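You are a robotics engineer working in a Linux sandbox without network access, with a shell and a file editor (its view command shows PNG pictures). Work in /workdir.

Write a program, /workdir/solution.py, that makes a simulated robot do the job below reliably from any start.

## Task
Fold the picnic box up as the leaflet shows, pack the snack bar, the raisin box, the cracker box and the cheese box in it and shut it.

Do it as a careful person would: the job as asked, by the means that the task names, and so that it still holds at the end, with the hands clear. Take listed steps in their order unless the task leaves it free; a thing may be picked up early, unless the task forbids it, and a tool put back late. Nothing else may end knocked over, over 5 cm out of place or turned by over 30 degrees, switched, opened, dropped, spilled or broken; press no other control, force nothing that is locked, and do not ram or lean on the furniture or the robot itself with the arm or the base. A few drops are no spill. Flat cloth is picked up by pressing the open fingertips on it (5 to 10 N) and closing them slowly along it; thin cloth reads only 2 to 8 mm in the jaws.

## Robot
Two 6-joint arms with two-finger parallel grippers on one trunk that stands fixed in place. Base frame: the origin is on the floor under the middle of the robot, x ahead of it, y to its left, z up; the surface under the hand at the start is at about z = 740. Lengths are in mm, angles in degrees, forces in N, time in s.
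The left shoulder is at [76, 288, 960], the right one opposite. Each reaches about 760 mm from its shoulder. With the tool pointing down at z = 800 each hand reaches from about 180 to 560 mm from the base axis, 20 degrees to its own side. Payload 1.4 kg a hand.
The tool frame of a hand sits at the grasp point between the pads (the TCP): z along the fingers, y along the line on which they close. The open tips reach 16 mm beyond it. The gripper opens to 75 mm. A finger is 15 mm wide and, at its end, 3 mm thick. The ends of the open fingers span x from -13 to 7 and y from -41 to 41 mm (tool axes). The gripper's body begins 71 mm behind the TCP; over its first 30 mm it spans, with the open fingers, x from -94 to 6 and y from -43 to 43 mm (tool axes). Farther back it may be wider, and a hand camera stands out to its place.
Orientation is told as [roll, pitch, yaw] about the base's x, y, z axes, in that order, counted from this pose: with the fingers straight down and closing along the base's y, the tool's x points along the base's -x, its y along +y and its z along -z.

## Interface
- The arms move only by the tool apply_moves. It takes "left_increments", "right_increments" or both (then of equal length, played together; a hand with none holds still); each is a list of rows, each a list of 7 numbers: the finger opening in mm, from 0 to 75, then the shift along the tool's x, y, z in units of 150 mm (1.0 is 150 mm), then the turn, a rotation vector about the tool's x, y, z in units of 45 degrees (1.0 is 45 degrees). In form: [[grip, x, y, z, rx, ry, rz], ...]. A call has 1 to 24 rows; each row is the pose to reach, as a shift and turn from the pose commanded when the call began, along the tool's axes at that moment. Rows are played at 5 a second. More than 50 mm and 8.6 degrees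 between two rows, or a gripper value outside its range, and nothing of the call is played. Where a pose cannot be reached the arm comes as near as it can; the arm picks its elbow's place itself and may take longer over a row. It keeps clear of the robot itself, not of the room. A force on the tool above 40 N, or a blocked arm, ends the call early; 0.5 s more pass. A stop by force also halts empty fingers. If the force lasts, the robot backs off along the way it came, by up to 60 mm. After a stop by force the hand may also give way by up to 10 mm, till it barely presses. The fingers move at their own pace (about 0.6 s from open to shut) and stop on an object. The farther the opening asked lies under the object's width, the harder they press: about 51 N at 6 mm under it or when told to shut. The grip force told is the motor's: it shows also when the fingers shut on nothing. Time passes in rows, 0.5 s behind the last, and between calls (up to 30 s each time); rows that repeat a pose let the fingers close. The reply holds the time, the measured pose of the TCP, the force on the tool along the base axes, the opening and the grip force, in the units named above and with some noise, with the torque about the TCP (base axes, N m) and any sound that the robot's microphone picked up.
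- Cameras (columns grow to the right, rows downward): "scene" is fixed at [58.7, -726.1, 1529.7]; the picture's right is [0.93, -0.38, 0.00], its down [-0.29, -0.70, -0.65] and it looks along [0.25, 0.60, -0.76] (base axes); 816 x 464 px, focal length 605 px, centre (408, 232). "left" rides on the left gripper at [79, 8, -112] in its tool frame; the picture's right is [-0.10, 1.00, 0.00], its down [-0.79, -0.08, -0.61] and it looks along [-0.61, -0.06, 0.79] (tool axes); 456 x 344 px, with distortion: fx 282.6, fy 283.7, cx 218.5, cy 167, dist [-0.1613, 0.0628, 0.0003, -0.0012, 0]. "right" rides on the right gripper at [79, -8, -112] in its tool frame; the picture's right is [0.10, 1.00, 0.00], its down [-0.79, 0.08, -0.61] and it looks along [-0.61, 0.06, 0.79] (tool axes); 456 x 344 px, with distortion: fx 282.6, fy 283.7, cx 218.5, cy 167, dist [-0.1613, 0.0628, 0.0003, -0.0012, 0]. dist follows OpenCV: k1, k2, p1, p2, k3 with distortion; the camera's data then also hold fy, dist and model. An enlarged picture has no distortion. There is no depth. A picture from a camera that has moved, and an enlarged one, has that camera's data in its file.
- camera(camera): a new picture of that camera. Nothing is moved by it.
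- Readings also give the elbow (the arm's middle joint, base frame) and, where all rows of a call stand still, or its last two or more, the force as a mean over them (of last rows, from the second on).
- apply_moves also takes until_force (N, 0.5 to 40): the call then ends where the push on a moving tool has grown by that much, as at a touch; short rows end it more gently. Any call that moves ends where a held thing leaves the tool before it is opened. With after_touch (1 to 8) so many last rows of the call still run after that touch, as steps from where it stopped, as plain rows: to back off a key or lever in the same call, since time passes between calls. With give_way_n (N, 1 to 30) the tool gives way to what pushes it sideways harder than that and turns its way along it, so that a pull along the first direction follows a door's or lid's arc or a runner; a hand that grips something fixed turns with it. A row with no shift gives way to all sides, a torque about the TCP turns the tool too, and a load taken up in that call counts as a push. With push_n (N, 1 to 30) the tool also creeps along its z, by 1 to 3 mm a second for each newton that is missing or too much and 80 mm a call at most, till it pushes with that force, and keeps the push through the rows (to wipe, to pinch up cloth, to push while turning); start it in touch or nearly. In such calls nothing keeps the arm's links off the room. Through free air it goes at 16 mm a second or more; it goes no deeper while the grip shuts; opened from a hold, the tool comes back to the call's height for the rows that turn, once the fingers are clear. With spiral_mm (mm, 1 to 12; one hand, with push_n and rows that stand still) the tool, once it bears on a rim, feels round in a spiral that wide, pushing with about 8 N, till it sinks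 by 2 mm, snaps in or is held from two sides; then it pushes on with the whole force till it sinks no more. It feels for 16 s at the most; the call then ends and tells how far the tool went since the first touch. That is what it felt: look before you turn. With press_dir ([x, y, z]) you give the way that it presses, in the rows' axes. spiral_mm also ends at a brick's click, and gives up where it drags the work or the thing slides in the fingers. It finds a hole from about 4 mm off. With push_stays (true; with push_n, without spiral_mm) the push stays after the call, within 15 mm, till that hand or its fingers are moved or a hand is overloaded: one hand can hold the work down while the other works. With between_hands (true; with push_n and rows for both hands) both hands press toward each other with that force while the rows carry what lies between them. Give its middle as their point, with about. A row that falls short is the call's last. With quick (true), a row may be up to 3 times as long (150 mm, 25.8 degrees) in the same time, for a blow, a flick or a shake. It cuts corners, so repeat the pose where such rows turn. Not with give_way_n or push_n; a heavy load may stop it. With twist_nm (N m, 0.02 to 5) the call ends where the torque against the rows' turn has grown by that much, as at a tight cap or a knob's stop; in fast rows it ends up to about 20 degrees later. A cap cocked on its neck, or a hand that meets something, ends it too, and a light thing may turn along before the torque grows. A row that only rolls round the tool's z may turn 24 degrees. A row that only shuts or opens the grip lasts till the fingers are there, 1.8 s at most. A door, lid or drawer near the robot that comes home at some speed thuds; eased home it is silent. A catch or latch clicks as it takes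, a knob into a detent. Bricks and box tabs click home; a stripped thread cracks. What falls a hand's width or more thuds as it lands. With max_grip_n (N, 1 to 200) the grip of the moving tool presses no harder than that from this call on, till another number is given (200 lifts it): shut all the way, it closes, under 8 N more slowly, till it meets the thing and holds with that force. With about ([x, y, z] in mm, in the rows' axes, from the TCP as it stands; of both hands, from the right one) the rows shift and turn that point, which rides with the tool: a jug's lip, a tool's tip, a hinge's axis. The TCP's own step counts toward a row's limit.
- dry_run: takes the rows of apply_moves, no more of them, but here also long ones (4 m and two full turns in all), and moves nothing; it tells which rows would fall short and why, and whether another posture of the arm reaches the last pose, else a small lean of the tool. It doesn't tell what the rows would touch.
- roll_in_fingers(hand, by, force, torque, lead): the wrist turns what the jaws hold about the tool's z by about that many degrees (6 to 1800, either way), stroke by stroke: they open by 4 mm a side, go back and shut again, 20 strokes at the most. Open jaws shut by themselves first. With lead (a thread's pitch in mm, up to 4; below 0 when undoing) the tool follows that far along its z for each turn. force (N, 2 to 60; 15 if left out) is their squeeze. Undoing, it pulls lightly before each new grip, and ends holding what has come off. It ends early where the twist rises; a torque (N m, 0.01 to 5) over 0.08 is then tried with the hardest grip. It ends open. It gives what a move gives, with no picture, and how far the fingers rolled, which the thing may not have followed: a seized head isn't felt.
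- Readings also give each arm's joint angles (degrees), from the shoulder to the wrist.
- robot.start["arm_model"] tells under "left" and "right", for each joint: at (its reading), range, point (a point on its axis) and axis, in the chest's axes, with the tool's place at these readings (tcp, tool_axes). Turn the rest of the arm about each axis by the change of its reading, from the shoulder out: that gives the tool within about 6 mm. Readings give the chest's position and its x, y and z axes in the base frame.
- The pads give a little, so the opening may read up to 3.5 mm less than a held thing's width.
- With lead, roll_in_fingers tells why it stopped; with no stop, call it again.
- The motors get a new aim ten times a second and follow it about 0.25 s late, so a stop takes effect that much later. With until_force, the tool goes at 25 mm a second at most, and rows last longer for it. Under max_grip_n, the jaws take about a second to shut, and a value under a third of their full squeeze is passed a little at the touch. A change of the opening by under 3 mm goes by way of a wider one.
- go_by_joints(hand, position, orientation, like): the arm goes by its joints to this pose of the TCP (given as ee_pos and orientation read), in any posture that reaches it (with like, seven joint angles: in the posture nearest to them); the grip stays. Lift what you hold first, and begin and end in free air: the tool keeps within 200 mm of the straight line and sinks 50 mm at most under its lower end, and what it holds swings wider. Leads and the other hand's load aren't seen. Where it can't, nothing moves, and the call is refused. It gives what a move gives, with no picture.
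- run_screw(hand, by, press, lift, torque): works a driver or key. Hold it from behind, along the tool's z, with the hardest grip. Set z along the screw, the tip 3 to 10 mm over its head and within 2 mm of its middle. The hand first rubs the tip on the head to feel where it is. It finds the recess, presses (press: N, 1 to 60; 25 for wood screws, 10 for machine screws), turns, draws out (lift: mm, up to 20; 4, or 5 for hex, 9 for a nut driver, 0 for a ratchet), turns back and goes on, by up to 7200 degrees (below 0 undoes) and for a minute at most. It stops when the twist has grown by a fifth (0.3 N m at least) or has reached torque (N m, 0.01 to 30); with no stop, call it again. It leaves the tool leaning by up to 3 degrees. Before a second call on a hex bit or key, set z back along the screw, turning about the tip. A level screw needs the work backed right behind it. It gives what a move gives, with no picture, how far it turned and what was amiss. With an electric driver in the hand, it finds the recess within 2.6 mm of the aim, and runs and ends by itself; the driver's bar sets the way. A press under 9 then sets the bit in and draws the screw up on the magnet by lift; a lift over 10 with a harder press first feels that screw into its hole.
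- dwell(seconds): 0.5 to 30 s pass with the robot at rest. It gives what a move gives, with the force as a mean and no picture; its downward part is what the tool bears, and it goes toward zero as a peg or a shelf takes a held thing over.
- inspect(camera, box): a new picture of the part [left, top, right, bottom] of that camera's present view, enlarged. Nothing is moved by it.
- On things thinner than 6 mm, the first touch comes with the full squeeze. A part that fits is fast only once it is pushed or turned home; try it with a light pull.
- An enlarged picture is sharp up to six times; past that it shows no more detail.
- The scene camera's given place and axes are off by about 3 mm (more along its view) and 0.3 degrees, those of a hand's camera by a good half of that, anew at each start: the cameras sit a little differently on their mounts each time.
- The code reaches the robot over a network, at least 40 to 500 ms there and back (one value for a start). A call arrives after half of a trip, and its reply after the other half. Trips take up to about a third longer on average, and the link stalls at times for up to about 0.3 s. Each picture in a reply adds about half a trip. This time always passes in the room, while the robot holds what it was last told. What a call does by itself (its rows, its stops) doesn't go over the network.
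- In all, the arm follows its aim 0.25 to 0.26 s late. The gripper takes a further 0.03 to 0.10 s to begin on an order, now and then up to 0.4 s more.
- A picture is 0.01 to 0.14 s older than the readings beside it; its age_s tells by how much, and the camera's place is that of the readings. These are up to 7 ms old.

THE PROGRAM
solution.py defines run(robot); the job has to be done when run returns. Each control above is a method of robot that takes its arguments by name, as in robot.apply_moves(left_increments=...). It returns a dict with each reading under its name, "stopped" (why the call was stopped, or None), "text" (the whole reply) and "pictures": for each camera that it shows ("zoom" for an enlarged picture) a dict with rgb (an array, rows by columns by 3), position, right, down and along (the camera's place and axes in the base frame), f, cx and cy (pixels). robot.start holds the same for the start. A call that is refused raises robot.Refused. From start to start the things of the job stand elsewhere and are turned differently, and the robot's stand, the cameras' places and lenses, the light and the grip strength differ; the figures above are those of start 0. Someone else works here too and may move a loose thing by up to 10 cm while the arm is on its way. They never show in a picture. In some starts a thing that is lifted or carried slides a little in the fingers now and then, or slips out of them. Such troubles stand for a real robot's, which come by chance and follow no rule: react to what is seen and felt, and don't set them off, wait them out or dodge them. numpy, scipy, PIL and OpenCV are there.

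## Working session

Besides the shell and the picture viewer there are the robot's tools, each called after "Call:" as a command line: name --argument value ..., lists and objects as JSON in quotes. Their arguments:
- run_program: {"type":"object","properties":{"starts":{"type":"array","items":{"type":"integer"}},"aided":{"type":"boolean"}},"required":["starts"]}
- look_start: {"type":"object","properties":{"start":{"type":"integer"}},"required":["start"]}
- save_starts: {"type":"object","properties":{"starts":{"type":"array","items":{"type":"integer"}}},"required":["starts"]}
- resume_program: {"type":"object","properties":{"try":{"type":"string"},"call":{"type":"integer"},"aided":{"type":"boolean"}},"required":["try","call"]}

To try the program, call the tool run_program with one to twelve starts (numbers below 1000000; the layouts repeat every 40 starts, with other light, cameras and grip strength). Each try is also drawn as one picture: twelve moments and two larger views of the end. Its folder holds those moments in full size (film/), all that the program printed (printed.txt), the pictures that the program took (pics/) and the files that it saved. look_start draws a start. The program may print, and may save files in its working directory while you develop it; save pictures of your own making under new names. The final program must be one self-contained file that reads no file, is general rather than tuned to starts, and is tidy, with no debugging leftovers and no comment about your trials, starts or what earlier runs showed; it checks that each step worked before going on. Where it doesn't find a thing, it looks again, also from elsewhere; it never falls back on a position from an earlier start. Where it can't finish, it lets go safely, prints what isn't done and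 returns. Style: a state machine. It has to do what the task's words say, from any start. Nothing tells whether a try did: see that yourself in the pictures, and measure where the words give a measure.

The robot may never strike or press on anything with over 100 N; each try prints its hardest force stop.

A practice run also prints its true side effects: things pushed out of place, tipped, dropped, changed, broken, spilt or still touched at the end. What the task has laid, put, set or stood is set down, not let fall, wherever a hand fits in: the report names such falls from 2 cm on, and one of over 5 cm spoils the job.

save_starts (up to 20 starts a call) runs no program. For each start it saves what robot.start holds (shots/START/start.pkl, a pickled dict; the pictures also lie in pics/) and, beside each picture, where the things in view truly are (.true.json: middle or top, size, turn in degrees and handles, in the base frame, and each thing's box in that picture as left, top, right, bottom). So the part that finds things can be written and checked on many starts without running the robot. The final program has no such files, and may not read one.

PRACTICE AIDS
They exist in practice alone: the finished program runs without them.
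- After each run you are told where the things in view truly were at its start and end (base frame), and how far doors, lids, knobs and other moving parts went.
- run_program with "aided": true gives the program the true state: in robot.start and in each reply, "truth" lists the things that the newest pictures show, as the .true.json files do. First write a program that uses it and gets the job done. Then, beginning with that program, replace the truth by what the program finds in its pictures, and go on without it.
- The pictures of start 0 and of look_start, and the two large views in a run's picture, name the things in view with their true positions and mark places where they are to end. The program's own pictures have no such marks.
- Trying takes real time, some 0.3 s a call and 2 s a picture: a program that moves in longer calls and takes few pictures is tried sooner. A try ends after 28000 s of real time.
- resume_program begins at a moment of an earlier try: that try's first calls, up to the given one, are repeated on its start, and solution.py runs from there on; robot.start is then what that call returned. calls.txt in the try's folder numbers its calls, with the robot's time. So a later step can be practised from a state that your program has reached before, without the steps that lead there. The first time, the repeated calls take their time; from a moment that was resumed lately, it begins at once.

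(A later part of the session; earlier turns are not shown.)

```bash
cd /workdir; cat src/snack.py src/rig.py src/dev.py mk.py
```

```text
SNACKS = {"snack bar": (125, 34, 21), "cheese box": (46, 20, 50), "cracker box": (52, 22, 56), "raisin box": (42, 19, 56)}
UNKNOWN = 0.125


class Snack:
    """A snack as a block: its middle, its turn, its length, width and height as it lies, and the level under it."""

    def __init__(self, name, x, y, yaw, size=None, level=TABLE):
        self.name, self.x, self.y, self.yaw, self.level = name, x, y, yaw, level
        self.size = vec(*(SNACKS[name] if size is None else size))

    def put(self, x, y, yaw, level=TABLE):
        return Snack(self.name, x, y, yaw, self.size, level)

    def points(self, local):
        return local @ rot(EZ, self.yaw).T + vec(self.x, self.y, self.level + self.size[2] / 2)

    def balls(self):
        radius = self.size.min() / 2
        grid = np.meshgrid(*[np.linspace(radius - half, half - radius, int(np.ceil(half / radius * 1.5 - 0.5))) for half in self.size / 2])
        centres = self.points(np.column_stack([g.ravel() for g in grid]))
        return np.c_[centres, np.full(len(centres), radius + 2)]

    def width(self, turn):
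        """Its width between fingers that point along this turn from its length."""
        return self.size[1 - round(turn / 90) % 2]

    def grasp(self, turn, lean, near, grip):
        """The fingers astride it, with the wrist leaning toward this turn from its length and nearer to that end by so much."""
        heading = rot(EZ, self.yaw + turn) @ EX
        R = axes(-cos(lean) * EZ - sin(lean) * heading, heading)
        pads = vec(self.x, self.y, self.level + max(15.5, self.size[2] - 22)) + near * heading
        return Pose(pads - 4 * R[:, 2], R, min(75.0, self.width(turn) + grip))

    def corners(self, grow=0.0):
        """The corners of its hull; the bar's wrapper is flat at both ends, and a carton's edges are blunt."""
        cuts = ((13, 0, 0), (0, 1, 9)) if self.name == "snack bar" else ((2, 0, 0), (0, 2, 0), (0, 0, 2))
        signs = np.array([(x, y, z) for x in (-1, 1) for y in (-1, 1) for z in (-1, 1)])
        return self.points(np.vstack([signs * (self.size / 2 - cut + grow) for cut in cuts]))


def colours(view):
    """Which pixels have the colour of each snack, which that of the bare table, and which are bright."""
    px, seen = view.project(np.array([(x, y, TABLE) for x in range(200, 760, 16) for y in range(-600, 600, 16)]))
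    px = px[seen & (sample(view.table, px) > 0)]
    warm, light = (np.median(sample(image, px)) if len(px) > 10 else plain for image, plain in ((view.warm, -0.25), (view.light, 90)))
    return {"raisin box": (view.green < -0.48) & (view.warm > 0.4) & (view.green + 0.5 * view.warm < -0.05),
            "cheese box": (view.green > 0.24) & (view.green + view.warm > 0.24),
            "cracker box": (view.warm < warm - 0.24) & (view.light > 22),
            "snack bar": (view.warm > 0.55) & (view.green > -0.38) & (view.green < 0),
            "table": (view.table > 0) & (np.abs(view.warm - warm) < 0.14) & (view.light < 1.3 * light),
            "bright": view.light > 0.75 * light}


def hull_mask(view, points, shape, origin=0.0, scale=1.0):
    mask = np.zeros(shape, np.uint8)
    px = (view.project(points)[0] - origin + 0.5) * scale - 0.5
    cv2.fillConvexPoly(mask, cv2.convexHull(np.round(np.clip(px, -2000, 3000) * 8).astype(np.int32)), 1, shift=3)
    return mask


def snack_evidence(view, name, box):
    """Which pixels have the snack's colour, and for each pixel how much speaks for its showing the snack."""
    covered = cv2.dilate(box_mask(view, box), np.ones((9, 9), np.uint8)) > 0
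    kinds = colours(view)
    own = kinds[name] & ~(covered & (name == "snack bar"))
    evidence = np.where(kinds["bright"], 0.5, UNKNOWN).astype(np.float32)
    evidence[view.card > 0] = 0.3
    evidence[(view.card > 0) & covered] = -0.6
    evidence[kinds["table"] | kinds["raisin box"] | kinds["cheese box"] | kinds["cracker box"]] = -1
    evidence[own] = 1
    return own, evidence


def match_snack(views, evidence, snack, sizes, yaws, reach, step):
    """Of these sizes and turns, and the places within reach, the snack that covers most evidence."""
    steps = np.arange(-reach, reach + 0.1, step)
    shifts = np.array([(x, y, 0) for x in steps for y in steps])
    centre, crops, found = snack.points(np.zeros((1, 3))), [], []
    for view, image in zip(views, evidence):
        middle = view.project(centre)[0][0]
        scale = np.linalg.norm(centre - view.p) / view.f[0] / max(step / 2, 0.6)
        moved = (view.project(centre + shifts)[0] - middle) * scale
        half, margin = int(0.8 * np.linalg.norm(snack.size) / max(step / 2, 0.6)), min(int(np.abs(moved).max()) + 2, 80)
        origin = middle - (half + margin) / scale
        warp = np.c_[np.eye(2) * scale, -origin * scale]
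        crops.append((cv2.warpAffine(image, warp, (2 * (half + margin) + 1,) * 2), middle - half / scale, scale, moved + margin, half))
    for size in sizes:
        for yaw in yaws:
            trial, score = Snack(snack.name, snack.x, snack.y, yaw, size, snack.level), 0
            for view, (crop, origin, scale, moved, half) in zip(views, crops):
                mask = hull_mask(view, trial.corners(), (2 * half + 1,) * 2, origin + 0.5 - 0.5 / scale, scale)
                score = score + sample(cv2.matchTemplate(crop, mask.astype(np.float32), cv2.TM_CCORR), moved[None])[0]
            found.append((score.max(), trial.put(*(centre[0] + shifts[score.argmax()])[:2], yaw, snack.level)))
    return max(found, key=lambda pair: pair[0])[1]


def snack_quality(view, own, evidence, snack):
    """How well a picture bears a snack out, from 0 to 1."""
    inside, near, around = (hull_mask(view, snack.corners(grow), own.shape) > 0 for grow in (-1.5, 4, 12))
    ring = around & ~near
    if not view.project(snack.corners(-3))[1].all() or inside.sum() < 30 or own[inside].mean() < (0.4 if snack.name == "snack bar" else 0.06):
        return 0.0
    return min(1 - 2 * (evidence[inside] < 0).mean() - (evidence[inside] == UNKNOWN).mean() * 0.6, 0.3 + (evidence[ring] < 0).mean() - 3 * own[ring].mean())


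def find_snack(views, name, box, near=None):
    """The snack as it best fits the pictures, or None; with near, only close to that one."""
    seen, places, found = [snack_evidence(view, name, box) for view in views], [], []
    for view, (own, _) in zip(views, seen):
        stats, centres = cv2.connectedComponentsWithStats(cv2.morphologyEx(own.astype(np.uint8), cv2.MORPH_CLOSE, np.ones((7, 7), np.uint8)))[2:]
        for area, place in zip(stats[1:, 4], view.on_level(centres, TABLE + 0.65 * SNACKS[name][2])[1:]):
            area = area * (np.linalg.norm(place - view.p) / view.f[0]) ** 2
            if (place - view.p) @ view.R[2] > 0 and 120 < place[0] < 860 and abs(place[1]) < 680 and (1500 if name == "snack bar" else 150) < area < 12000:
                places.append((area, *place[:2]))
    if near:
        places = [place for place in places if np.hypot(place[1] - near.x, place[2] - near.y) < 150]
    length, width, height = SNACKS[name]
    sizes = [(length, width, height)] + [(height, length, width)] * (name != "snack bar")
    while places and len(found) < 5:
        snack = Snack(name, *max(places)[1:], 0)
        places = [place for place in places if np.hypot(place[1] - snack.x, place[2] - snack.y) > 35]
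        shown = [i for i, view in enumerate(views) if view.project(snack.points(np.zeros((1, 3))))[1][0]]
        if not shown:
            continue
        showing, evidence = [views[i] for i in shown], [seen[i][1] for i in shown]
        fits = []
        for size in sizes:
            fit = match_snack(showing, evidence, snack, [size], np.arange(0, 180, 12.0), 36, 4)
            for turn, reach, step in ((16, 6, 2), (5, 3, 1)):
                fit = match_snack(showing, evidence, fit, [size], fit.yaw + np.linspace(-turn, turn, 9), reach, step)
            fits.append((sum(image[hull_mask(view, fit.corners(), image.shape) > 0].sum() for view, image in zip(showing, evidence)), fit))
        snack = fits[-1][1] if fits[-1][0] > 1.12 * fits[0][0] else fits[0][1]
        found.append((max(snack_quality(views[i], *seen[i], snack) for i in shown), snack))
    quality, snack = max(found, key=lambda pair: pair[0], default=(0, None))
    return snack if quality > 0.55 else None


class Rig:
    """Moves the two hands and takes pictures, in true poses, and knows what is in the way."""

    MARGINS = vec(18, 14, 45, 60, 14)

    def __init__(self, robot):
        self.robot, self.reading = robot, robot.start
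        self.hands = [Hand(robot.start, name) for name in HANDS]
        self.scene_error = np.zeros(6)
        self.box, self.snacks = None, {}
        self.clicks = 0

    def other(self, hand):
        return self.hands[hand is self.hands[0]]

    def play(self, rows, **options):
        """Play rows of (joint angles, opening) for each hand. Card that slips from between the fingers is no reason to stop."""
        for _ in range(40):
            count = max(len(r) for r in rows.values())
            size = int(np.ceil(count / np.ceil(count / 24)))
            rows = {hand: r + r[-1:] * (count - len(r)) for hand, r in rows.items()}
            self.reading = self.robot.apply_moves(**{hand.name + "_increments": hand.increments(r[:size]) for hand, r in rows.items()}, **options)
            self.clicks += str(self.reading.get("heard")).count("click")
            stopped = self.reading["stopped"] or ""
            if stopped or any("out of reach" in key for key in self.reading):
                still = {hand: (hand.q, hand.goal) for hand in self.hands if stopped and hand not in rows}
                for hand in [*rows, *still]:
                    self.take_reading(hand)
                row = re.search(r"row (\d+).*left the tool", stopped)
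                if not row or any(len(hand.load) for hand in rows):
                    raise Trouble("a move was cut short: " + (stopped or "out of reach"))
                for hand, (q, goal) in still.items():
                    self.play({hand: self.joint_rows(hand, [(hand.q, hand.grip), (q, hand.grip)])})
                    hand.goal = goal
                row = min(int(row[1]), size) - 1
                rows = {hand: self.joint_rows(hand, [(hand.q, r[row][1]), r[row]]) + r[row + 1:] for hand, r in rows.items()}
            elif size == count:
                return
            else:
                rows = {hand: r[size:] for hand, r in rows.items()}
        raise Trouble("a move does not come to its end")

    def take_reading(self, hand):
        hand.q = hand.arm.solve(*read_pose(self.reading, hand.name), hand.q)[0]
        hand.aim, hand.goal = hand.arm.chain(hand.q)[:2], None

    def joint_rows(self, hand, stops, step=44, turn=8.2):
        """Rows that lead by straight lines of the joints through these (joint angles, opening)."""
        rows = []
        for (q0, g0), (q1, g1) in zip(stops, stops[1:]):
            poses = [hand.arm.chain(q0 + (q1 - q0) * k)[:2] for k in np.linspace(0, 1, 5)]
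            need = max(max(np.linalg.norm(b[0] - a[0]) / step, np.degrees(np.linalg.norm(logm(a[1].T @ b[1]))) / turn)
                       for a, b in zip(poses, poses[1:]))
            n = max(1, int(np.ceil(4 * need)))
            rows += [(q0 + (q1 - q0) * k / n, g0 + (g1 - g0) * k / n) for k in range(1, n + 1)]
        return rows

    def move(self, paths, step=20.0, turn=6.0, **options):
        """Lead each hand by straight lines through its poses, all in step."""
        stops = {hand: [(hand.q, hand.grip)] for hand in paths}
        legs = [list(zip([hand.pose()] + path, path)) for hand, path in paths.items()]
        for pairs in zip(*legs):
            need = max(max(np.linalg.norm(b.p - a.p) / step, np.degrees(np.linalg.norm(logm(a.R.T @ b.R))) / turn,
                           np.linalg.norm((b.push - a.push) * vec(1, 1, 0.4)) / 2.5) for a, b in pairs)
            n = max(1, int(np.ceil(need - 0.01)))
            for hand, (a, b) in zip(paths, pairs):
                for k in np.arange(1, n + 1) / n:
                    q = hand.command(a.p + (b.p - a.p) * k, a.R @ expm(logm(a.R.T @ b.R) * k), stops[hand][-1][0])[2]
                    stops[hand].append((q + hand.strain(q, a.push + (b.push - a.push) * k), a.grip + (b.grip - a.grip) * k))
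        self.play({hand: self.joint_rows(hand, s) for hand, s in stops.items()}, **options)
        for hand, path in paths.items():
            hand.goal = path[-1]

    def felt_pose(self, hand):
        """The true pose of the hand by its last reading."""
        return Pose(*hand.true_pose(*read_pose(self.reading, hand.name), hand.q), self.reading[hand.name + "_opening"])

    def force(self, hand):
        return np.array(self.reading[hand.name + "_wrist_force"])

    def lag(self, hand):
        """How far the hand is from where it is told to be."""
        return read_pose(self.reading, hand.name)[0] - hand.aim[0]

    def true_up(self, hand):
        """In free air: make up for what the hand has fallen short of its command."""
        if np.linalg.norm(self.lag(hand)) > 3.5:
            goal = hand.q, hand.grip
            self.take_reading(hand)
            self.play({hand: self.joint_rows(hand, [(hand.q, hand.grip), goal])})

    def set_grip(self, hand, grip, **options):
        self.play({hand: [(hand.q, grip)] * 2}, **options)

    def wait(self, seconds):
        self.reading = self.robot.dwell(seconds=seconds)

    def room(self, hand, q, grip, others=None):
        """The arm's distances from table, box, stand, other arm and snacks."""
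        balls = hand.balls(q, grip)
        out = np.full(5, 500.0)
        out[0] = (balls[:, 2] - balls[:, 3]).min() - TABLE
        out[2] = stand_gap(balls[4:])
        out[3] = gap(balls, self.other(hand).balls() if others is None else others)
        if self.box is not None:
            out[1] = card_gaps(balls[6:], self.box).min()
        if self.snacks:
            out[4] = gap(balls, np.vstack([snack.balls() for snack in self.snacks.values()]))
        return out

    def reach(self, hand, pose, miss=1.5):
        """Joint angles for a pose, or None if the arm can't take it."""
        q, off = hand.command(pose.p, pose.R, hand.arm.q0)[2:]
        return q if off <= miss else None

    def plan(self, hand, pose):
        """Rows that take the hand through free air to a pose, or None."""
        here, start = hand.pose(), (hand.q, hand.grip)
        goal = (hand.command(pose.p, pose.R, hand.arm.q0)[2], pose.grip)
        others = self.other(hand).balls()
        least = np.minimum(self.MARGINS, np.minimum(self.room(hand, *start, others), self.room(hand, *goal, others)) - 2)

        def aside(a, shift):
            return hand.command(a.p + shift, a.R, hand.arm.q0)[2], a.grip

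        def free(a, b):
            n = int(np.abs(b[0] - a[0]).max() / 2.5) + 2
            shares = sorted(np.arange(1, n + 1) / n, key=lambda k: abs(k - 0.5))
            return all((self.room(hand, a[0] + (b[0] - a[0]) * k, a[1] + (b[1] - a[1]) * k, others) >= least).all() for k in shares)

        shifts = [vec(x, hand.side * y, z) for x, y, z in ((0, 0, 45), (0, 45, 45), (0, 0, 100), (-50, 60, 80), (0, 130, 90), (-60, 0, 170), (0, 200, 160))]
        leave = [start] + [s for s in (aside(here, d) for d in shifts + [-70 * here.R[:, 2]]) if free(start, s)]
        enter = [goal] + [s for s in (aside(pose, d) for d in shifts + [-70 * pose.R[:, 2]]) if free(s, goal)]
        home = (hand.command(*self.rest_pose(hand)[:2], hand.arm.q0)[2], pose.grip)
        ways = [[start, a] + via + [b, goal] for a in leave for b in enter for via in ([], [home])]
        for way in sorted(ways, key=lambda w: sum(np.abs(b[0] - a[0]).max() for a, b in zip(w, w[1:]))):
            if all(free(a, b) for a, b in zip(way[1:-2], way[2:-1])):
                return self.joint_rows(hand, way[:1] + [b for a, b in zip(way, way[1:]) if b is not a])
        return None

    def rest_pose(self, hand, grip=None):
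        return Pose(vec(310, hand.side * 460, 900), axes(-EZ, vec(-1, hand.side * 0.3, 0)), hand.grip if grip is None else grip)

    def travel(self, goals, **options):
        """Take hands through free air to their poses: together if they keep clear of each other, else in turn."""
        plans = {hand: self.plan(hand, pose) for hand, pose in goals.items()}
        if len(plans) == 2:
            (a, rows_a), (b, rows_b) = plans.items()
            if not (rows_a and rows_b) or any(
                    gap(a.balls(*rows_a[min(i, len(rows_a) - 1)]), b.balls(*rows_b[min(i, len(rows_b) - 1)])) < self.MARGINS[3]
                    for i in range(max(len(rows_a), len(rows_b)))):
                for hand in sorted(goals, key=lambda h: -gap(h.balls(self.reach(h, goals[h], 50)), self.other(h).balls())):
                    self.travel({hand: goals[hand]}, **options)
                return
        if not all(plans.values()):
            raise Trouble("no free way for the %s hand" % next(iter(plans)).name)
        self.play(plans, **options)

    def look(self, hand, true=True):
        """A picture of a hand's camera, or of the scene camera for None."""
        name = hand.name if hand else "scene"
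        picture = self.robot.camera(camera=name)["pictures"][name]
        if hand is None:
            view = View(picture)
            if true:
                view.R, view.p = view.R @ expm(np.radians(self.scene_error[3:])).T, view.p + self.scene_error[:3]
            return view
        hand.cast = hand.cast or colour_cast(picture["rgb"])
        view = View(picture, hand.cast)
        if true:
            view.R, view.p = hand.camera(hand.reading_of(view))
        return view


# ---------------- development harness
import pickle, base64, zlib, time, sys
TN = {'front wall': 'front', 'back wall': 'back', 'lid': 'lid', 'tuck flap': 'tuck', 'lid flap': 'tuck'}
for s_ in HANDS:
    TN.update({s_ + ' outer wall': s_ + ' outer', s_ + ' wall top': s_ + ' top', s_ + ' inner wall': s_ + ' inner', s_ + ' front ear': s_ + ' front ear', s_ + ' back ear': s_ + ' back ear', s_ + ' lid wing': s_ + ' wing'})
def short(n): return ''.join(w[0] for w in n.split()).upper() if ' ' in n else n[:2]
OUT = []
def print(*a):
    OUT.append(' '.join(map(str, a))); open('notes.txt', 'a').write(OUT[-1] + '\n')
class Counted:
    def __init__(s, robot, n): s.robot, s.n, s.start, s.Refused, s.log, s.truth = robot, n, robot.start, robot.Refused, [], robot.start.get('truth', []); s.known = {}
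    def __getattr__(s, name):
        def call(**kw):
            r = getattr(s.robot, name)(**kw); s.n += 1; s.truth = r.get('truth', s.truth); s.known.update({t['name']: t for t in s.truth})
            s.log.append((s.n, name, {k: v for k, v in r.items() if k not in ('pictures', 'arm_model')}, [h.q.copy() for h in s.job.hands]))
            odd = [str(v)[:90] for k, v in r.items() if v and (k == 'stopped' or 'out of reach' in k or 'sound' in k or 'heard' in k)]
            if odd: print('   !', s.n, *odd)
            return r
        return call
def overlay(v, B, k=1):
    im = cv2.resize(v.rgb[:, :, ::-1], None, fx=k, fy=k, interpolation=cv2.INTER_CUBIC).copy(); Rs, ts = B.frames()
    for i, n in enumerate(NAMES):
        o = PANELS[n][3]; P = np.vstack([np.linspace(a, b, 8) for a, b in zip(o, np.roll(o, -1, 0))]); px, ok = v.project(np.c_[P, np.full(len(P), 1.5)] @ Rs[i].T + ts[i])
        q = np.round(((px + .5) * k - .5) * 16).astype(np.int32)
        for j in range(len(q) - 1):
            if ok[j] and ok[j + 1]: cv2.line(im, tuple(map(int, q[j])), tuple(map(int, q[j + 1])), (0, 0, 255), 1, cv2.LINE_AA, 4)
    return im
class Dev(Job):
    def note(self, *words, views=(), box=None, found=None):
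        R = self.robot; T = {t['name']: t for t in R.truth}; out = [R.n, *[round(float(w), 1) if isinstance(w, (float, np.floating)) else w.round(1).tolist() if isinstance(w, np.ndarray) else w for w in words]]
        if found is not None:
            for n, s in found.items():
                t = R.known.get(n); out.append(n[:4] + (' NONE' if s is None else ' %d %d' % (s.x, s.y) + ('L' if s.size[2] != SNACKS[n][2] else '') + (' (%.0f %.0f %.0f%s)' % (s.x - t['centre'][0], s.y - t['centre'][1], (s.yaw - t['yaw'] + 90) % 180 - 90, ' tilt' * (t['tilt'] > 3)) if t else '')))
            if found: pickle.dump(([(v.rgb, v.R, v.p, v.f, v.centre, v.dist) for v in views], vars(self.box), vars(self.box), list(R.known.values())), open('s%03d.pkl' % R.n, 'wb'))
        elif box is not None:
            out = out[:3] + ['est', round(box.x, 1), round(box.y, 1), round(box.yaw, 1), {short(k): round(float(a)) for k, a in box.folds.items() if k in words[2]}, 'sd', [float(x) for x in words[2].values()], 'mis', round(float(misfit(views, box)), 3)]
            for i, v in enumerate(views): cv2.imwrite('z%03d%s.png' % (R.n, 'abcd'[i]), overlay(v, box))
            pickle.dump(([(v.rgb, v.R, v.p, v.f, v.centre, v.dist) for v in views], vars(self.box), vars(box), R.truth), open('m%03d.pkl' % R.n, 'wb'))
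        elif self.box is not None:
            h = self.worker; p, Rm = h.true_pose(*read_pose(self.reading, h.name), h.q); g = h.pose()
            out += ['tip', self.box.local(p + Rm @ vec(-1.5, 0, 16)).round().astype(int).tolist(), 'd', ((p + 16 * Rm[:, 2] - g.p - 16 * g.R[:, 2]) @ rot(EZ, self.box.yaw)).round().astype(int).tolist(), 'a', int(np.degrees(np.linalg.norm(logm(Rm.T @ g.R)))), 'F', [int(x) for x in self.reading[h.name + '_wrist_force']], 'H', int(self.reading[self.other(h).name + '_wrist_force'][2])]
        if 'picnic box' in T:
            b = T['picnic box']; out += ['|', int(b['centre'][0]), int(b['centre'][1]), int(b['yaw'] + 90), *(['tilt', b['tilt']] if b['tilt'] else [])]
            out += [' '.join('%s%d' % (short(TN.get(n[11:], n)), round(t['now'])) for n, t in T.items() if 'now' in t and abs(t['now']) > 1.9)]
        print(*out)
    def tab(self, hand, *w):
        T = {t['name'][11:]: t.get('now') for t in self.robot.truth}; o, t, i = (T.get(hand.name + n, 0) for n in (' outer wall', ' wall top', ' inner wall'))
        p = vec(108.2, 1.5) + 63.1 * vec(cos(o), sin(o)) + 6.9 * vec(cos(o + t), sin(o + t)) + 63.8 * vec(cos(o + t + i), sin(o + t + i))
        print(self.robot.n, 'tab', *w, o, t, i, p.round(1), 'open', self.reading[hand.name + '_opening'], self.reading[hand.name + '_finger_force'], [int(x) for x in self.reading[hand.name + '_wrist_force']])
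    def zoom(self, w=110, at=(0, 0, 40)):
        px = View(self.scene_picture).project(self.box.at(*at)[None])[0][0]
        r = self.robot.inspect(camera='scene', box=[int(max(0, px[0] - w)), int(max(0, px[1] - w * .57)), int(min(816, px[0] + w)), int(min(464, px[1] + w * .57))])
        cv2.imwrite('z%03ds.png' % self.robot.n, r['pictures']['zoom']['rgb'][:, :, ::-1])
    def tipshot(self, hand):
        r = self.robot.inspect(camera=hand.name, box=[150, 75, 302, 189])
        cv2.imwrite('z%03dt.png' % self.robot.n, r['pictures']['zoom']['rgb'][:, :, ::-1])
def pack(o):
    if isinstance(o, dict): return {k: pack(v) for k, v in o.items()}
    if isinstance(o, list): return [pack(v) for v in o]
    if isinstance(o, Pose): return ('POSE', tuple(o))
    if type(o).__name__ in ('Hand', 'Arm', 'Box', 'Snack'): return ('OBJ', type(o).__name__, pack(vars(o)))
    return o
def unpack(o):
    if isinstance(o, dict): return {k: unpack(v) for k, v in o.items()}
    if isinstance(o, list): return [unpack(v) for v in o]
    if isinstance(o, tuple) and len(o) == 2 and isinstance(o[0], str) and o[0] == 'POSE': return Pose(*o[1])
    if isinstance(o, tuple) and len(o) == 3 and isinstance(o[0], str) and o[0] == 'OBJ':
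        x = object.__new__(globals()[o[1]]); vars(x).update(unpack(o[2])); return x
    return o
def run(robot):
    if SNAP:
        n, state, d = pickle.loads(zlib.decompress(base64.b64decode(SNAP))); job = object.__new__(Dev); vars(job).update(unpack(d))
        job.robot = Counted(robot, n); job.worker = job.hands[job.worker]; state = FIRST or state
    else:
        job = Dev(Counted(robot, 0)); state = 'survey'; job.scene_picture = dict(robot.start['pictures']['scene'], rgb=np.zeros((464, 816, 3), np.uint8))
    job.robot.job = job; vars(job).setdefault('parked', []); vars(job).setdefault('packed', [])
    for h in job.hands: vars(h).setdefault('goal', None); vars(h).setdefault('load', np.zeros((0, 4)))
    try:
        while True:
            d = {k: v for k, v in vars(job).items() if k != 'robot'}; d['worker'] = job.hands.index(job.worker); d['reading'] = {k: v for k, v in job.reading.items() if k not in ('pictures', 'truth', 'text')}
            open('snap_%s_%d.txt' % (state, job.robot.n), 'w').write(base64.b64encode(zlib.compress(pickle.dumps((job.robot.n, state, pack(d))))).decode())
            print('==', state, job.robot.n, 't', job.reading.get('time_s'))
            if state in ('done', LAST): break
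            state = getattr(job, state)()
    except Trouble as e:
        job.note('trouble'); print('TROUBLE', e)
    finally:
        sys.stdout.write('\n'.join(OUT[-TAIL:]) + '\n')
        pickle.dump(job.robot.log, open('log.pkl', 'wb'))
"""mk.py [LAST] [snapfile [FIRST]]: build a development solution.py"""
import sys,os
a=sys.argv[1:]+['']*3
src=''.join(open(f'/workdir/src/{n}.py').read() for n in('base','model','geo','view','hand','snack','rig','job') if os.path.exists(f'/workdir/src/{n}.py'))
src+=f"\nTAIL={os.environ.get('TAIL',40 if a[1] else 2)}\nLAST={a[0]!r}\nFIRST={a[2]!r}\nSNAP={open(a[1]).read() if a[1] else ''!r}\n"+open('/workdir/src/dev.py').read()
if a[2].startswith('exp'): src+='\n'+open('/workdir/src/exp.py').read()
open('/workdir/solution.py','w').write(src)
```

```bash
cd /workdir; sed -n 1,390p src/job.py
```

```text
def tool_axes(box, side, out, front=0.0, camera=180.0):
    """Tool axes for a hand whose wrist leans outward and toward the box's front by these angles.

    The camera lies toward the front at 180 degrees and outward at 90."""
    up = box.way(-np.tan(np.radians(front)), side * np.tan(np.radians(out)), 1)
    return axes(-up, box.way(np.cos(np.radians(camera)), side * np.sin(np.radians(camera)), 0))


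def tip_at(point, R, grip=0.0, finger=None):
    """The pose that puts the fingers' end at a point; with a direction for finger, the end of the finger on that side."""
    across = 0.0 if finger is None else np.sign(R[:, 1] @ finger) * grip / 2
    return Pose(point - R @ vec(-1.5, across, 16), R, grip)


def tip_of(pose):
    return pose.p + pose.R @ vec(-1.5, 0, 16)


def shifted(pose, shift):
    return pose._replace(p=pose.p + shift)


def pushing(pose, force):
    return pose._replace(push=force)


def bulge(R, normal, height):
    """How far the shut fingers stand out beyond their tip along a normal, up to this height above the tip."""
    corners = np.array([(x, y, 0) for x in (5.5, -5.5) for y in (-3, 3)]) @ R.T
    edges = np.array([(x, y, -1) for x in (0, -1) for y in (-0.15, 0.15)]) @ R.T
    return (np.vstack([corners, corners + edges * height / edges[:, 2:]]) @ normal).max()


def ear_axes(box, side, end, angle, fold):
    """For an ear of the back wall (end 1) or front wall (end -1): the ways up its hinge, out to its end, and of its folding."""
    radial, normal = box.way(end * cos(angle), 0, sin(angle)), box.way(-end * sin(angle), 0, cos(angle))
    outward = box.way(0, side, 0)
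    return radial, cos(fold) * outward + sin(fold) * normal, cos(fold) * normal - sin(fold) * outward


def square(turn):
    return 90 * round(turn / 90)


def blend(x, table):
    """The row of a table for this value of its first column."""
    table = np.array(table, float)
    return [np.interp(x, table[:, 0], column) for column in table.T[1:]]


class Job(Rig):
    """The state machine: each state is a method that returns the name of the next."""

    def __init__(self, robot):
        super().__init__(robot)
        self.worker = self.hands[0]
        self.parked, self.packed = [], []

    def note(self, *words, **more):
        pass

    # ---- seeing

    def measure(self, views, *folds, reach=12.0):
        """Bring the box's pose and these folds up to date from pictures."""
        box = self.box.copy()
        for name in folds:
            tries = []
            for angle in self.box.folds.get(name, 0.0) + np.arange(-80, 41, 5.0):
                box.folds[name] = angle
                tries.append((sum(agreement(v, box) for v in views) - 2 * abs(angle - self.box.folds.get(name, 0.0)), angle))
            box.folds[name] = max(t for t in tries if t[1] > -6)[1]
        box, doubt, count = fit_box(views, box, folds, reach)
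        self.note("measure", count, {k: round(v, 1) for k, v in doubt.items()}, views=views, box=box)
        if count < 20 or misfit(views, box) > 0.15:
            raise Trouble("the box is not as it should be")
        self.box = box

    def view_pose(self, hand, x, y, out, front, camera, distance):
        """A pose from which the hand's camera looks at a point of the table."""
        R = tool_axes(Box(0, 0, 0), hand.side, out, front, camera)
        eye = vec(x, y, TABLE) - distance * R @ vec(-0.37, 0, 0.93)
        return Pose(eye - R @ hand.eye, R, 75.0)

    def survey(self):
        """Find the blank."""
        self.travel({hand: self.rest_pose(hand, 75.0) for hand in self.hands})
        scene = self.look(None)
        self.box = fit_box([scene], search_box([scene], Box(360, 0, 0), 200, 42)[0])[0]
        return "calibrate"

    def calibrate(self):
        """Look at the blank from several postures and learn the errors of both arms from it."""
        scene = self.look(None, False)
        sightings = [(None, None, scene, *place_camera(scene, self.box, vec(15, 15, 15, 2, 2, 2)))]
        for view in ((0, 90, 12, 0, 90, 330), (-60, 130, 20, 25, 110, 275), (10, 160, 5, 0, 140, 290),
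                     (110, 130, 20, 0, 180, 260), (70, 110, 42, 0, 180, 295), (150, 120, 15, 30, 170, 280)):
            goals = {}
            for hand in self.hands:
                for away in (0, 40, 80, 120):
                    pose = self.view_pose(hand, self.box.x + view[0] + away, self.box.y + hand.side * view[1], *view[2:])
                    q = self.reach(hand, pose, 8)
                    if q is not None and (self.room(hand, q, 75)[[0, 2]] > (75, 50)).all():
                        goals[hand] = pose
                        break
            self.travel(goals)
            self.wait(0.5)
            for hand in goals:
                seen = self.look(hand, False)
                found = place_camera(seen, self.box, vec(15, 15, 15, 5, 5, 5))
                if found:
                    sightings.append((hand, hand.reading_of(seen), seen, *found))
        self.box, self.scene_error, worst = calibrate(sightings, self.hands, self.box)
        self.note("calibrated", len(sightings), worst)
        return "find_all"

    # ---- moving snacks

    def ease(self, hand, pose):
        """The least of the margins that the arm has in this pose, in mm or degrees; below zero it won't do."""
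        q = self.reach(hand, pose, 2)
        if q is None:
            return -99
        balls, room = hand.balls(q, pose.grip), self.room(hand, q, pose.grip)
        body, fingers = balls[6:33], balls[33:]
        return min((body[:, 2] - body[:, 3]).min() - TABLE - 12, card_gaps(body, self.box).min() - 10, card_gaps(fingers, self.box).min() + 12,
                   room[2] - 42, room[4] - 1, np.minimum(q - hand.arm.lo, hand.arm.hi - q).min() - 2, (q[2] - hand.arm.lo[2]) / 5)

    def choose_grasp(self, snack, goals, turns, leans, shares):
        """The hand, the grasp and the goal that suit best for taking a snack to one of these goals, and how well."""
        hand = self.hands[int(snack.y < 0)]
        grasps = [(abs(turn - square(turn)) / 4 + snack.width(turn) / 15 + leans.index(lean) / 2 + 12 * abs(share), turn, lean, share * snack.width(turn + 90))
                  for turn in turns for lean in leans for share in shares if snack.width(turn) < 58]
        best = (-60, None, None, None)
        for cost, turn, lean, near in sorted(grasps):
            if 20 - cost <= best[0]:
                break
            take = min(12, self.ease(hand, snack.grasp(turn, lean, near, 32))) - cost
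            for rank, goal in enumerate(goals):
                if take + 8 - rank / 10 <= best[0]:
                    break
                score = take + min(8, self.ease(hand, goal.grasp(square(turn), lean, near, 10))) - rank / 10
                if score > best[0]:
                    best = (score, hand, (turn, lean, near), goal)
        return best

    def find_snacks(self, names):
        """Look over both sides of the table, till these snacks are found."""
        views = []
        for k, view in enumerate(((490, 250, 5, 8, 90, 470), (490, 440, -12, 8, 90, 450), (600, 200, 0, 10, 180, 400), (330, 330, 0, -12, 180, 380), (480, 120, 25, 10, 90, 470))):
            self.travel({hand: self.view_pose(hand, view[0], hand.side * view[1], *view[2:]) for hand in self.hands})
            views += [self.look(hand) for hand in self.hands + [None] * (k == 2)]
            found = {name: find_snack(views, name, self.box) for name in names} if k else {}
            self.note("scan", k, found=found, views=views)
            if found and all(found.values()):
                self.snacks.update(found)
                return
        raise Trouble("the %s is not to be seen" % next(name for name in names if not found[name]))

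    def pick(self, hand, snack, grasp):
        """Take a last close look at a snack and lift it; False if it is not where it was."""
        pose = snack.grasp(*grasp, 32)
        self.snacks[snack.name] = snack
        self.travel({hand: shifted(pose, 26 * EZ - 46 * pose.R[:, 2])._replace(grip=75)})
        self.true_up(hand)
        view = self.look(hand)
        seen = find_snack([view], snack.name, self.box, snack)
        self.note("close", found={snack.name: seen}, views=[view])
        if seen is None:
            raise Trouble("the %s is gone" % snack.name)
        seen.yaw = snack.yaw + (seen.yaw - snack.yaw + 90) % 180 - 90
        self.snacks[snack.name] = seen
        if np.hypot(seen.x - snack.x, seen.y - snack.y) > 18 or abs(seen.yaw - snack.yaw) > 20 or seen.size[2] != snack.size[2]:
            return False
        del self.snacks[snack.name]
        pose = seen.grasp(*grasp, 32)
        self.move({hand: [shifted(pose, 16 * EZ - 36 * pose.R[:, 2]), shifted(pose, -20 * pose.R[:, 2]), pose]}, 11)
        self.set_grip(hand, 0, max_grip_n=6 if snack.name == "snack bar" else 14)
        pose = pose._replace(grip=0)
        held = seen.put(seen.x, seen.y, seen.yaw + grasp[0] - square(grasp[0]), seen.level).balls()
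        hand.load = np.c_[(held[:, :3] - pose.p) @ pose.R, held[:, 3]]
        self.move({hand: [shifted(pose, 26 * EZ)]}, 13)
        self.note("picked", snack.name, grasp, self.reading[hand.name + "_opening"])
        self.check_hold(hand, seen.width(grasp[0]), snack.name)
        return True

    def check_hold(self, hand, width, name):
        if not -4.5 < self.reading[hand.name + "_opening"] - width < 4:
            raise Trouble("the %s is not in the fingers" % name)

    def place(self, hand, goal, grasp, height):
        pose = goal.grasp(square(grasp[0]), *grasp[1:], 12)
        shut = pose._replace(grip=0)
        self.travel({hand: shifted(shut, height * EZ)})
        self.true_up(hand)
        self.move({hand: [shifted(shut, 10 * EZ), shifted(shut, 4 * EZ), shifted(shut, -1 * EZ)]}, 14)
        self.note("placed", self.reading[hand.name + "_opening"])
        self.check_hold(hand, goal.width(grasp[0]), goal.name)
        self.set_grip(hand, pose.grip, max_grip_n=200)
        hand.load = hand.load[:0]
        self.move({hand: [shifted(pose, (height + 30) * EZ)]}, 16)
        self.snacks[goal.name] = goal

    def park(self, snack):
        side = np.sign(snack.y)
        spots = [snack.put(x, side * 460, side * yaw + flip) for x in (500, 385, 440, 570, 320) for yaw in (15, -15, 45, -40) for flip in (0, 180)]
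        others = [other.balls() for other in self.snacks.values()]
        spots = [spot for spot in spots if all(gap(spot.balls(), balls) > 40 for balls in others)]
        score, hand, grasp, goal = self.choose_grasp(snack, spots, [t + skew for t in (0, 90, 180, 270) for skew in (0, 20, -20)], (20, 35, 0, 47, -15, -28), (0, 0.25, -0.25))
        self.note("park", snack.name, score, grasp, vec(goal.x, goal.y, goal.yaw))
        self.worker = hand
        if self.pick(hand, snack, grasp):
            self.place(hand, goal, grasp, 26)
            self.parked.append(snack.name)

    def find_all(self):
        self.find_snacks([name for name in SNACKS if name not in self.packed])
        return "pack" if self.box.folds.get("left inner") else "clear_table"

    def clear_table(self):
        """Move the snacks, one by one, to the sides of the table."""
        for name in sorted(self.snacks, key=lambda name: self.snacks[name].x):
            if np.abs(self.snacks[name].balls()[:, 1]).min() < 425 and name not in self.parked:
                self.park(self.snacks.pop(name))
                return "clear_table"
        return "square_up"

    def pack(self):
        """Set the next snack in the box: the bar along the front wall, the cartons in a row behind it."""
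        first, second = sorted(("cheese box", "cracker box"), key=lambda name: 0 if name in self.packed[:2] else self.snacks[name].x + 1)
        for name, u, v, turn, leans in (("snack bar", -27, 0, 90, (8,)), (first, 24, 0, 0, (40,)), (second, 24, -52, 0, (40,)), ("raisin box", 24, 52, 0, (40,))):
            if name in self.packed:
                continue
            snack = self.snacks.pop(name)
            slots = [snack.put(*self.box.at(u, v, 0)[:2], self.box.yaw + turn + flip, TABLE + BOARD) for flip in (0, 180)]
            score, hand, grasp, goal = self.choose_grasp(snack, slots, (0, 180, 20, -20, 160, 200), leans, (0.15 * (turn == 0),))
            self.note("pack", name, score, grasp)
            self.worker = hand
            self.travel({self.other(hand): self.rest_pose(self.other(hand))})
            if self.pick(hand, snack, grasp):
                self.place(hand, goal, grasp, 80)
                self.packed.append(name)
            return "pack"
        return "first_wing"

    # ---- holding and sliding

    def hold_pose(self, hand, place, z, box=None):
        u, v, grip, out, front = place
        box = box or self.box
        R = tool_axes(box, hand.side, out, front, 90)
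        return tip_at(box.at(u, hand.side * v, BOARD + z + abs(R[2, 1]) * grip / 2), R, grip)

    def fits(self, hand, pose, box=None):
        """Whether the arm can take this pose, with its wrist clear of the box."""
        q = self.reach(hand, pose)
        return (q is not None and self.room(hand, q, pose.grip)[2] > 50
                and card_gaps(hand.balls(q)[6:20], box or self.box).min() > 22)

    def hold(self, hand, place, beside=None, force=25.0):
        """Press the box to the table with the fingertips, while the other hand goes to a pose beside it."""
        while place[4] > -10 and not self.fits(hand, self.hold_pose(hand, place, 0)):
            place = (*place[:4], place[4] - 5)
        self.travel({hand: self.hold_pose(hand, place, 14), **({self.other(hand): beside} if beside else {})})
        self.true_up(hand)
        pose = self.hold_pose(hand, place, -1)
        self.move({hand: [pose, pushing(pose, -0.6 * force * EZ)]}, 4)
        self.move({hand: [pushing(pose, -np.clip(1.6 * force - self.force(hand)[2], 0, 1.4 * force) * EZ)]})

    def let_go(self, *hands):
        poses = {hand: pushing(hand.pose(), np.zeros(3)) for hand in hands}
        self.move({hand: [pose, shifted(pose, 18 * EZ)] for hand, pose in poses.items()}, 9)

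    def touch(self, hand, pose):
        """Set the fingers on the table, which is where they should be in this pose, and learn their true height from it."""
        self.move({hand: [shifted(pose, -2 * EZ), pushing(shifted(pose, -2 * EZ), -9 * EZ)]}, 4)
        off = (self.force(hand)[2] - 9) / 2.5 - 2
        hand.errors[8] -= off
        hand.goal = shifted(hand.pose(), -off * EZ)
        self.note("touch", off)

    def slide(self, x, y, yaw, places, near=18.0):
        """Slide the box over the table with a fingertip of each hand pressed on it."""
        def between(k):
            return Box(*(vec(self.box.x, self.box.y, self.box.yaw) * (1 - k) + vec(x, y, yaw) * k), self.box.folds)

        def pose(hand, place, k, z):
            return self.hold_pose(hand, (*place[:2], 0, 10, place[2]), z, between(k))

        for _ in range(4):
            if np.hypot(self.box.x - x, self.box.y - y) < near and abs(self.box.yaw - yaw) < near / 3.5:
                return
            chosen = {hand: next((p for p in places if all(self.fits(hand, pose(hand, p, k, 0), between(k)) for k in (0, 1))), None) for hand in self.hands}
            if None in chosen.values():
                raise Trouble("the box is out of reach")
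            self.travel({hand: pose(hand, p, 0, 14) for hand, p in chosen.items()})
            self.move({hand: [pose(hand, p, 0, -1), pushing(pose(hand, p, 0, -1), -10 * EZ)] for hand, p in chosen.items()}, 4)
            self.note("pressed")
            pull = {hand: pose(hand, p, 1, 0).p - pose(hand, p, 0, 0).p for hand, p in chosen.items()}
            self.move({hand: [pushing(pose(hand, p, k, -1), 11 * pull[hand] / (np.linalg.norm(pull[hand]) + 5) - 10 * EZ) for k in np.linspace(0, 1, 5)]
                       for hand, p in chosen.items()}, 7)
            self.note("slid")
            self.let_go(*self.hands)
            self.box = between(1)
            self.locate()
        raise Trouble("the box does not slide")

    def locate(self, *folds):
        """Look at the box from both sides."""
        goals = {}
        for hand in self.hands:
            poses = [self.view_pose(hand, self.box.x + u, self.box.y + hand.side * v, 15, front, 100, 300)
                     for u, v, front in ((-30, 110, 0), (-50, 130, 8), (-50, 150, 18), (-20, 200, 0))]
            goals[hand] = max(poses, key=lambda pose: min(45, *self.room(hand, self.reach(hand, pose, 999), 75)[1:3] - (0, 10)))
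        self.travel(goals)
        views = [self.look(hand) for hand in self.hands]
        self.box = search_box(views, self.box, 130, 36)[0]
        self.measure(views, *folds)

    def square_up(self):
        self.worker = self.hands[int(self.box.yaw < 0)]
        self.slide(np.clip(self.box.x + 15, 300, 345), -40 * self.worker.side, 18 * self.worker.side, ((0, 140, 0), (45, 140, 0), (-30, 140, 10), (100, 135, 0), (-40, 120, 25), (170, 110, 0)))
        return "raise_back"

    # ---- folding

    def edge_pose(self, hand, end, lift, gap=0.0, z=0.0, push=0.0, down=0.0):
        """One finger pad beside the free edge of a back ear (end 1) or front ear (end -1) that is lifted by so much."""
        point = self.box.at(end * 91, hand.side * (105 + np.sqrt(62.2 ** 2 - lift ** 2) + gap), lift + z + 0.3)
        pose = tip_at(point, tool_axes(self.box, hand.side, 4), 66.0, self.box.way(0, hand.side, 0))
        return pushing(pose, self.box.way(0, -hand.side * push, -lift / 62.2 * push - down))

    def pry(self, hand, end):
        """Lift the edge of a flat ear by the friction of one finger pad, far enough for it to stay off the table."""
        def at(*args):
            return self.edge_pose(hand, end, *args)

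        self.move({hand: [at(0, 18, 30), at(0, 8, 7)]}, 10)
        self.true_up(hand)
        self.touch(hand, at(0, 8))
        self.move({hand: [at(0, 8, 0, 0, 4), at(0, 0, 0, 7, 5), at(0, 0, 0, 7, 5), at(0, 0, 0, 10, 14), at(0, 0, 0, 10, 14)]}, 3)
        self.note("pry in")
        self.move({hand: [at(0, 0, 0, 10, down) for down in (11, 8, 5, 2)] + [at(z, 0, 0, 10) for z in np.linspace(2.5, 48, 19)]})
        self.note("pry top")
        self.move({hand: [at(48), at(48, 20), at(42, 28)]}, 9)

    def pry_up(self, hand, end, place):
        ear = hand.name + (" back ear" if end > 0 else " front ear")
        self.hold(self.other(hand), place, self.edge_pose(hand, end, 0, 18, 35))
        self.measure([self.look(hand)])
        for _ in range(4):
            self.pry(hand, end)
            self.box.folds[ear] = 18
            self.measure([self.look(hand)], ear)
            if self.box.folds[ear] > 12:
                return
        raise Trouble("the %s does not come off the table" % ear)

    def twist_pose(self, hand, end, angle, fold, lift=0.0, box=None):
        """The fingers on an ear of the back wall (end 1) or the front wall (end -1), with wall and ear at these angles."""
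        box = box or self.box
        slant, radius, out = (28, 38, 39) if end > 0 else (35, 42, 35)
        radial, along, _ = ear_axes(box, hand.side, end, angle, fold)
        R = axes(-cos(slant) * along - sin(slant) * radial, -end * radial)
        return tip_at(box.at(end * 66.5, hand.side * 105, BOARD / 2 + lift) + radius * radial + out * along, R)

    def pinch_ear(self, hand, end):
        """Get one finger under a pried ear, and take the ear between the pads."""
        self.twisted = (0, 55 if end > 0 else 42, 0)
        pose = self.twist_pose(hand, end, *self.twisted)
        tip = self.box.local(pose.p + pose.R @ vec(-1.5, 0, 16))

        def lower_finger(out, z, grip):
            return tip_at(self.box.at(tip[0], tip[1] + hand.side * out, z), pose.R, grip, -EZ)

        self.travel({hand: lower_finger(62, 26, 70)})
        self.move({hand: [lower_finger(56, 8, 70)]}, 8)
        self.true_up(hand)
        self.move({hand: [lower_finger(20, 7, 70), lower_finger(10, 14, 45), lower_finger(3, tip[2] - 3, 16), pose._replace(grip=8)]}, 8)
        self.note("astride")
        self.set_grip(hand, 0)
        self.note("pinched", self.reading[hand.name + "_opening"])

    def twist(self, hand, end, stops, push=0.0):
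        """Turn a wall by its ear through stops: the wall's angle, the ear's angle, the box's lift and, if it is to move, its pose."""
        path, last = [], np.r_[self.twisted, self.box.x, self.box.y, self.box.yaw]
        for stop in stops:
            stop = np.r_[stop, last[len(stop):]]
```

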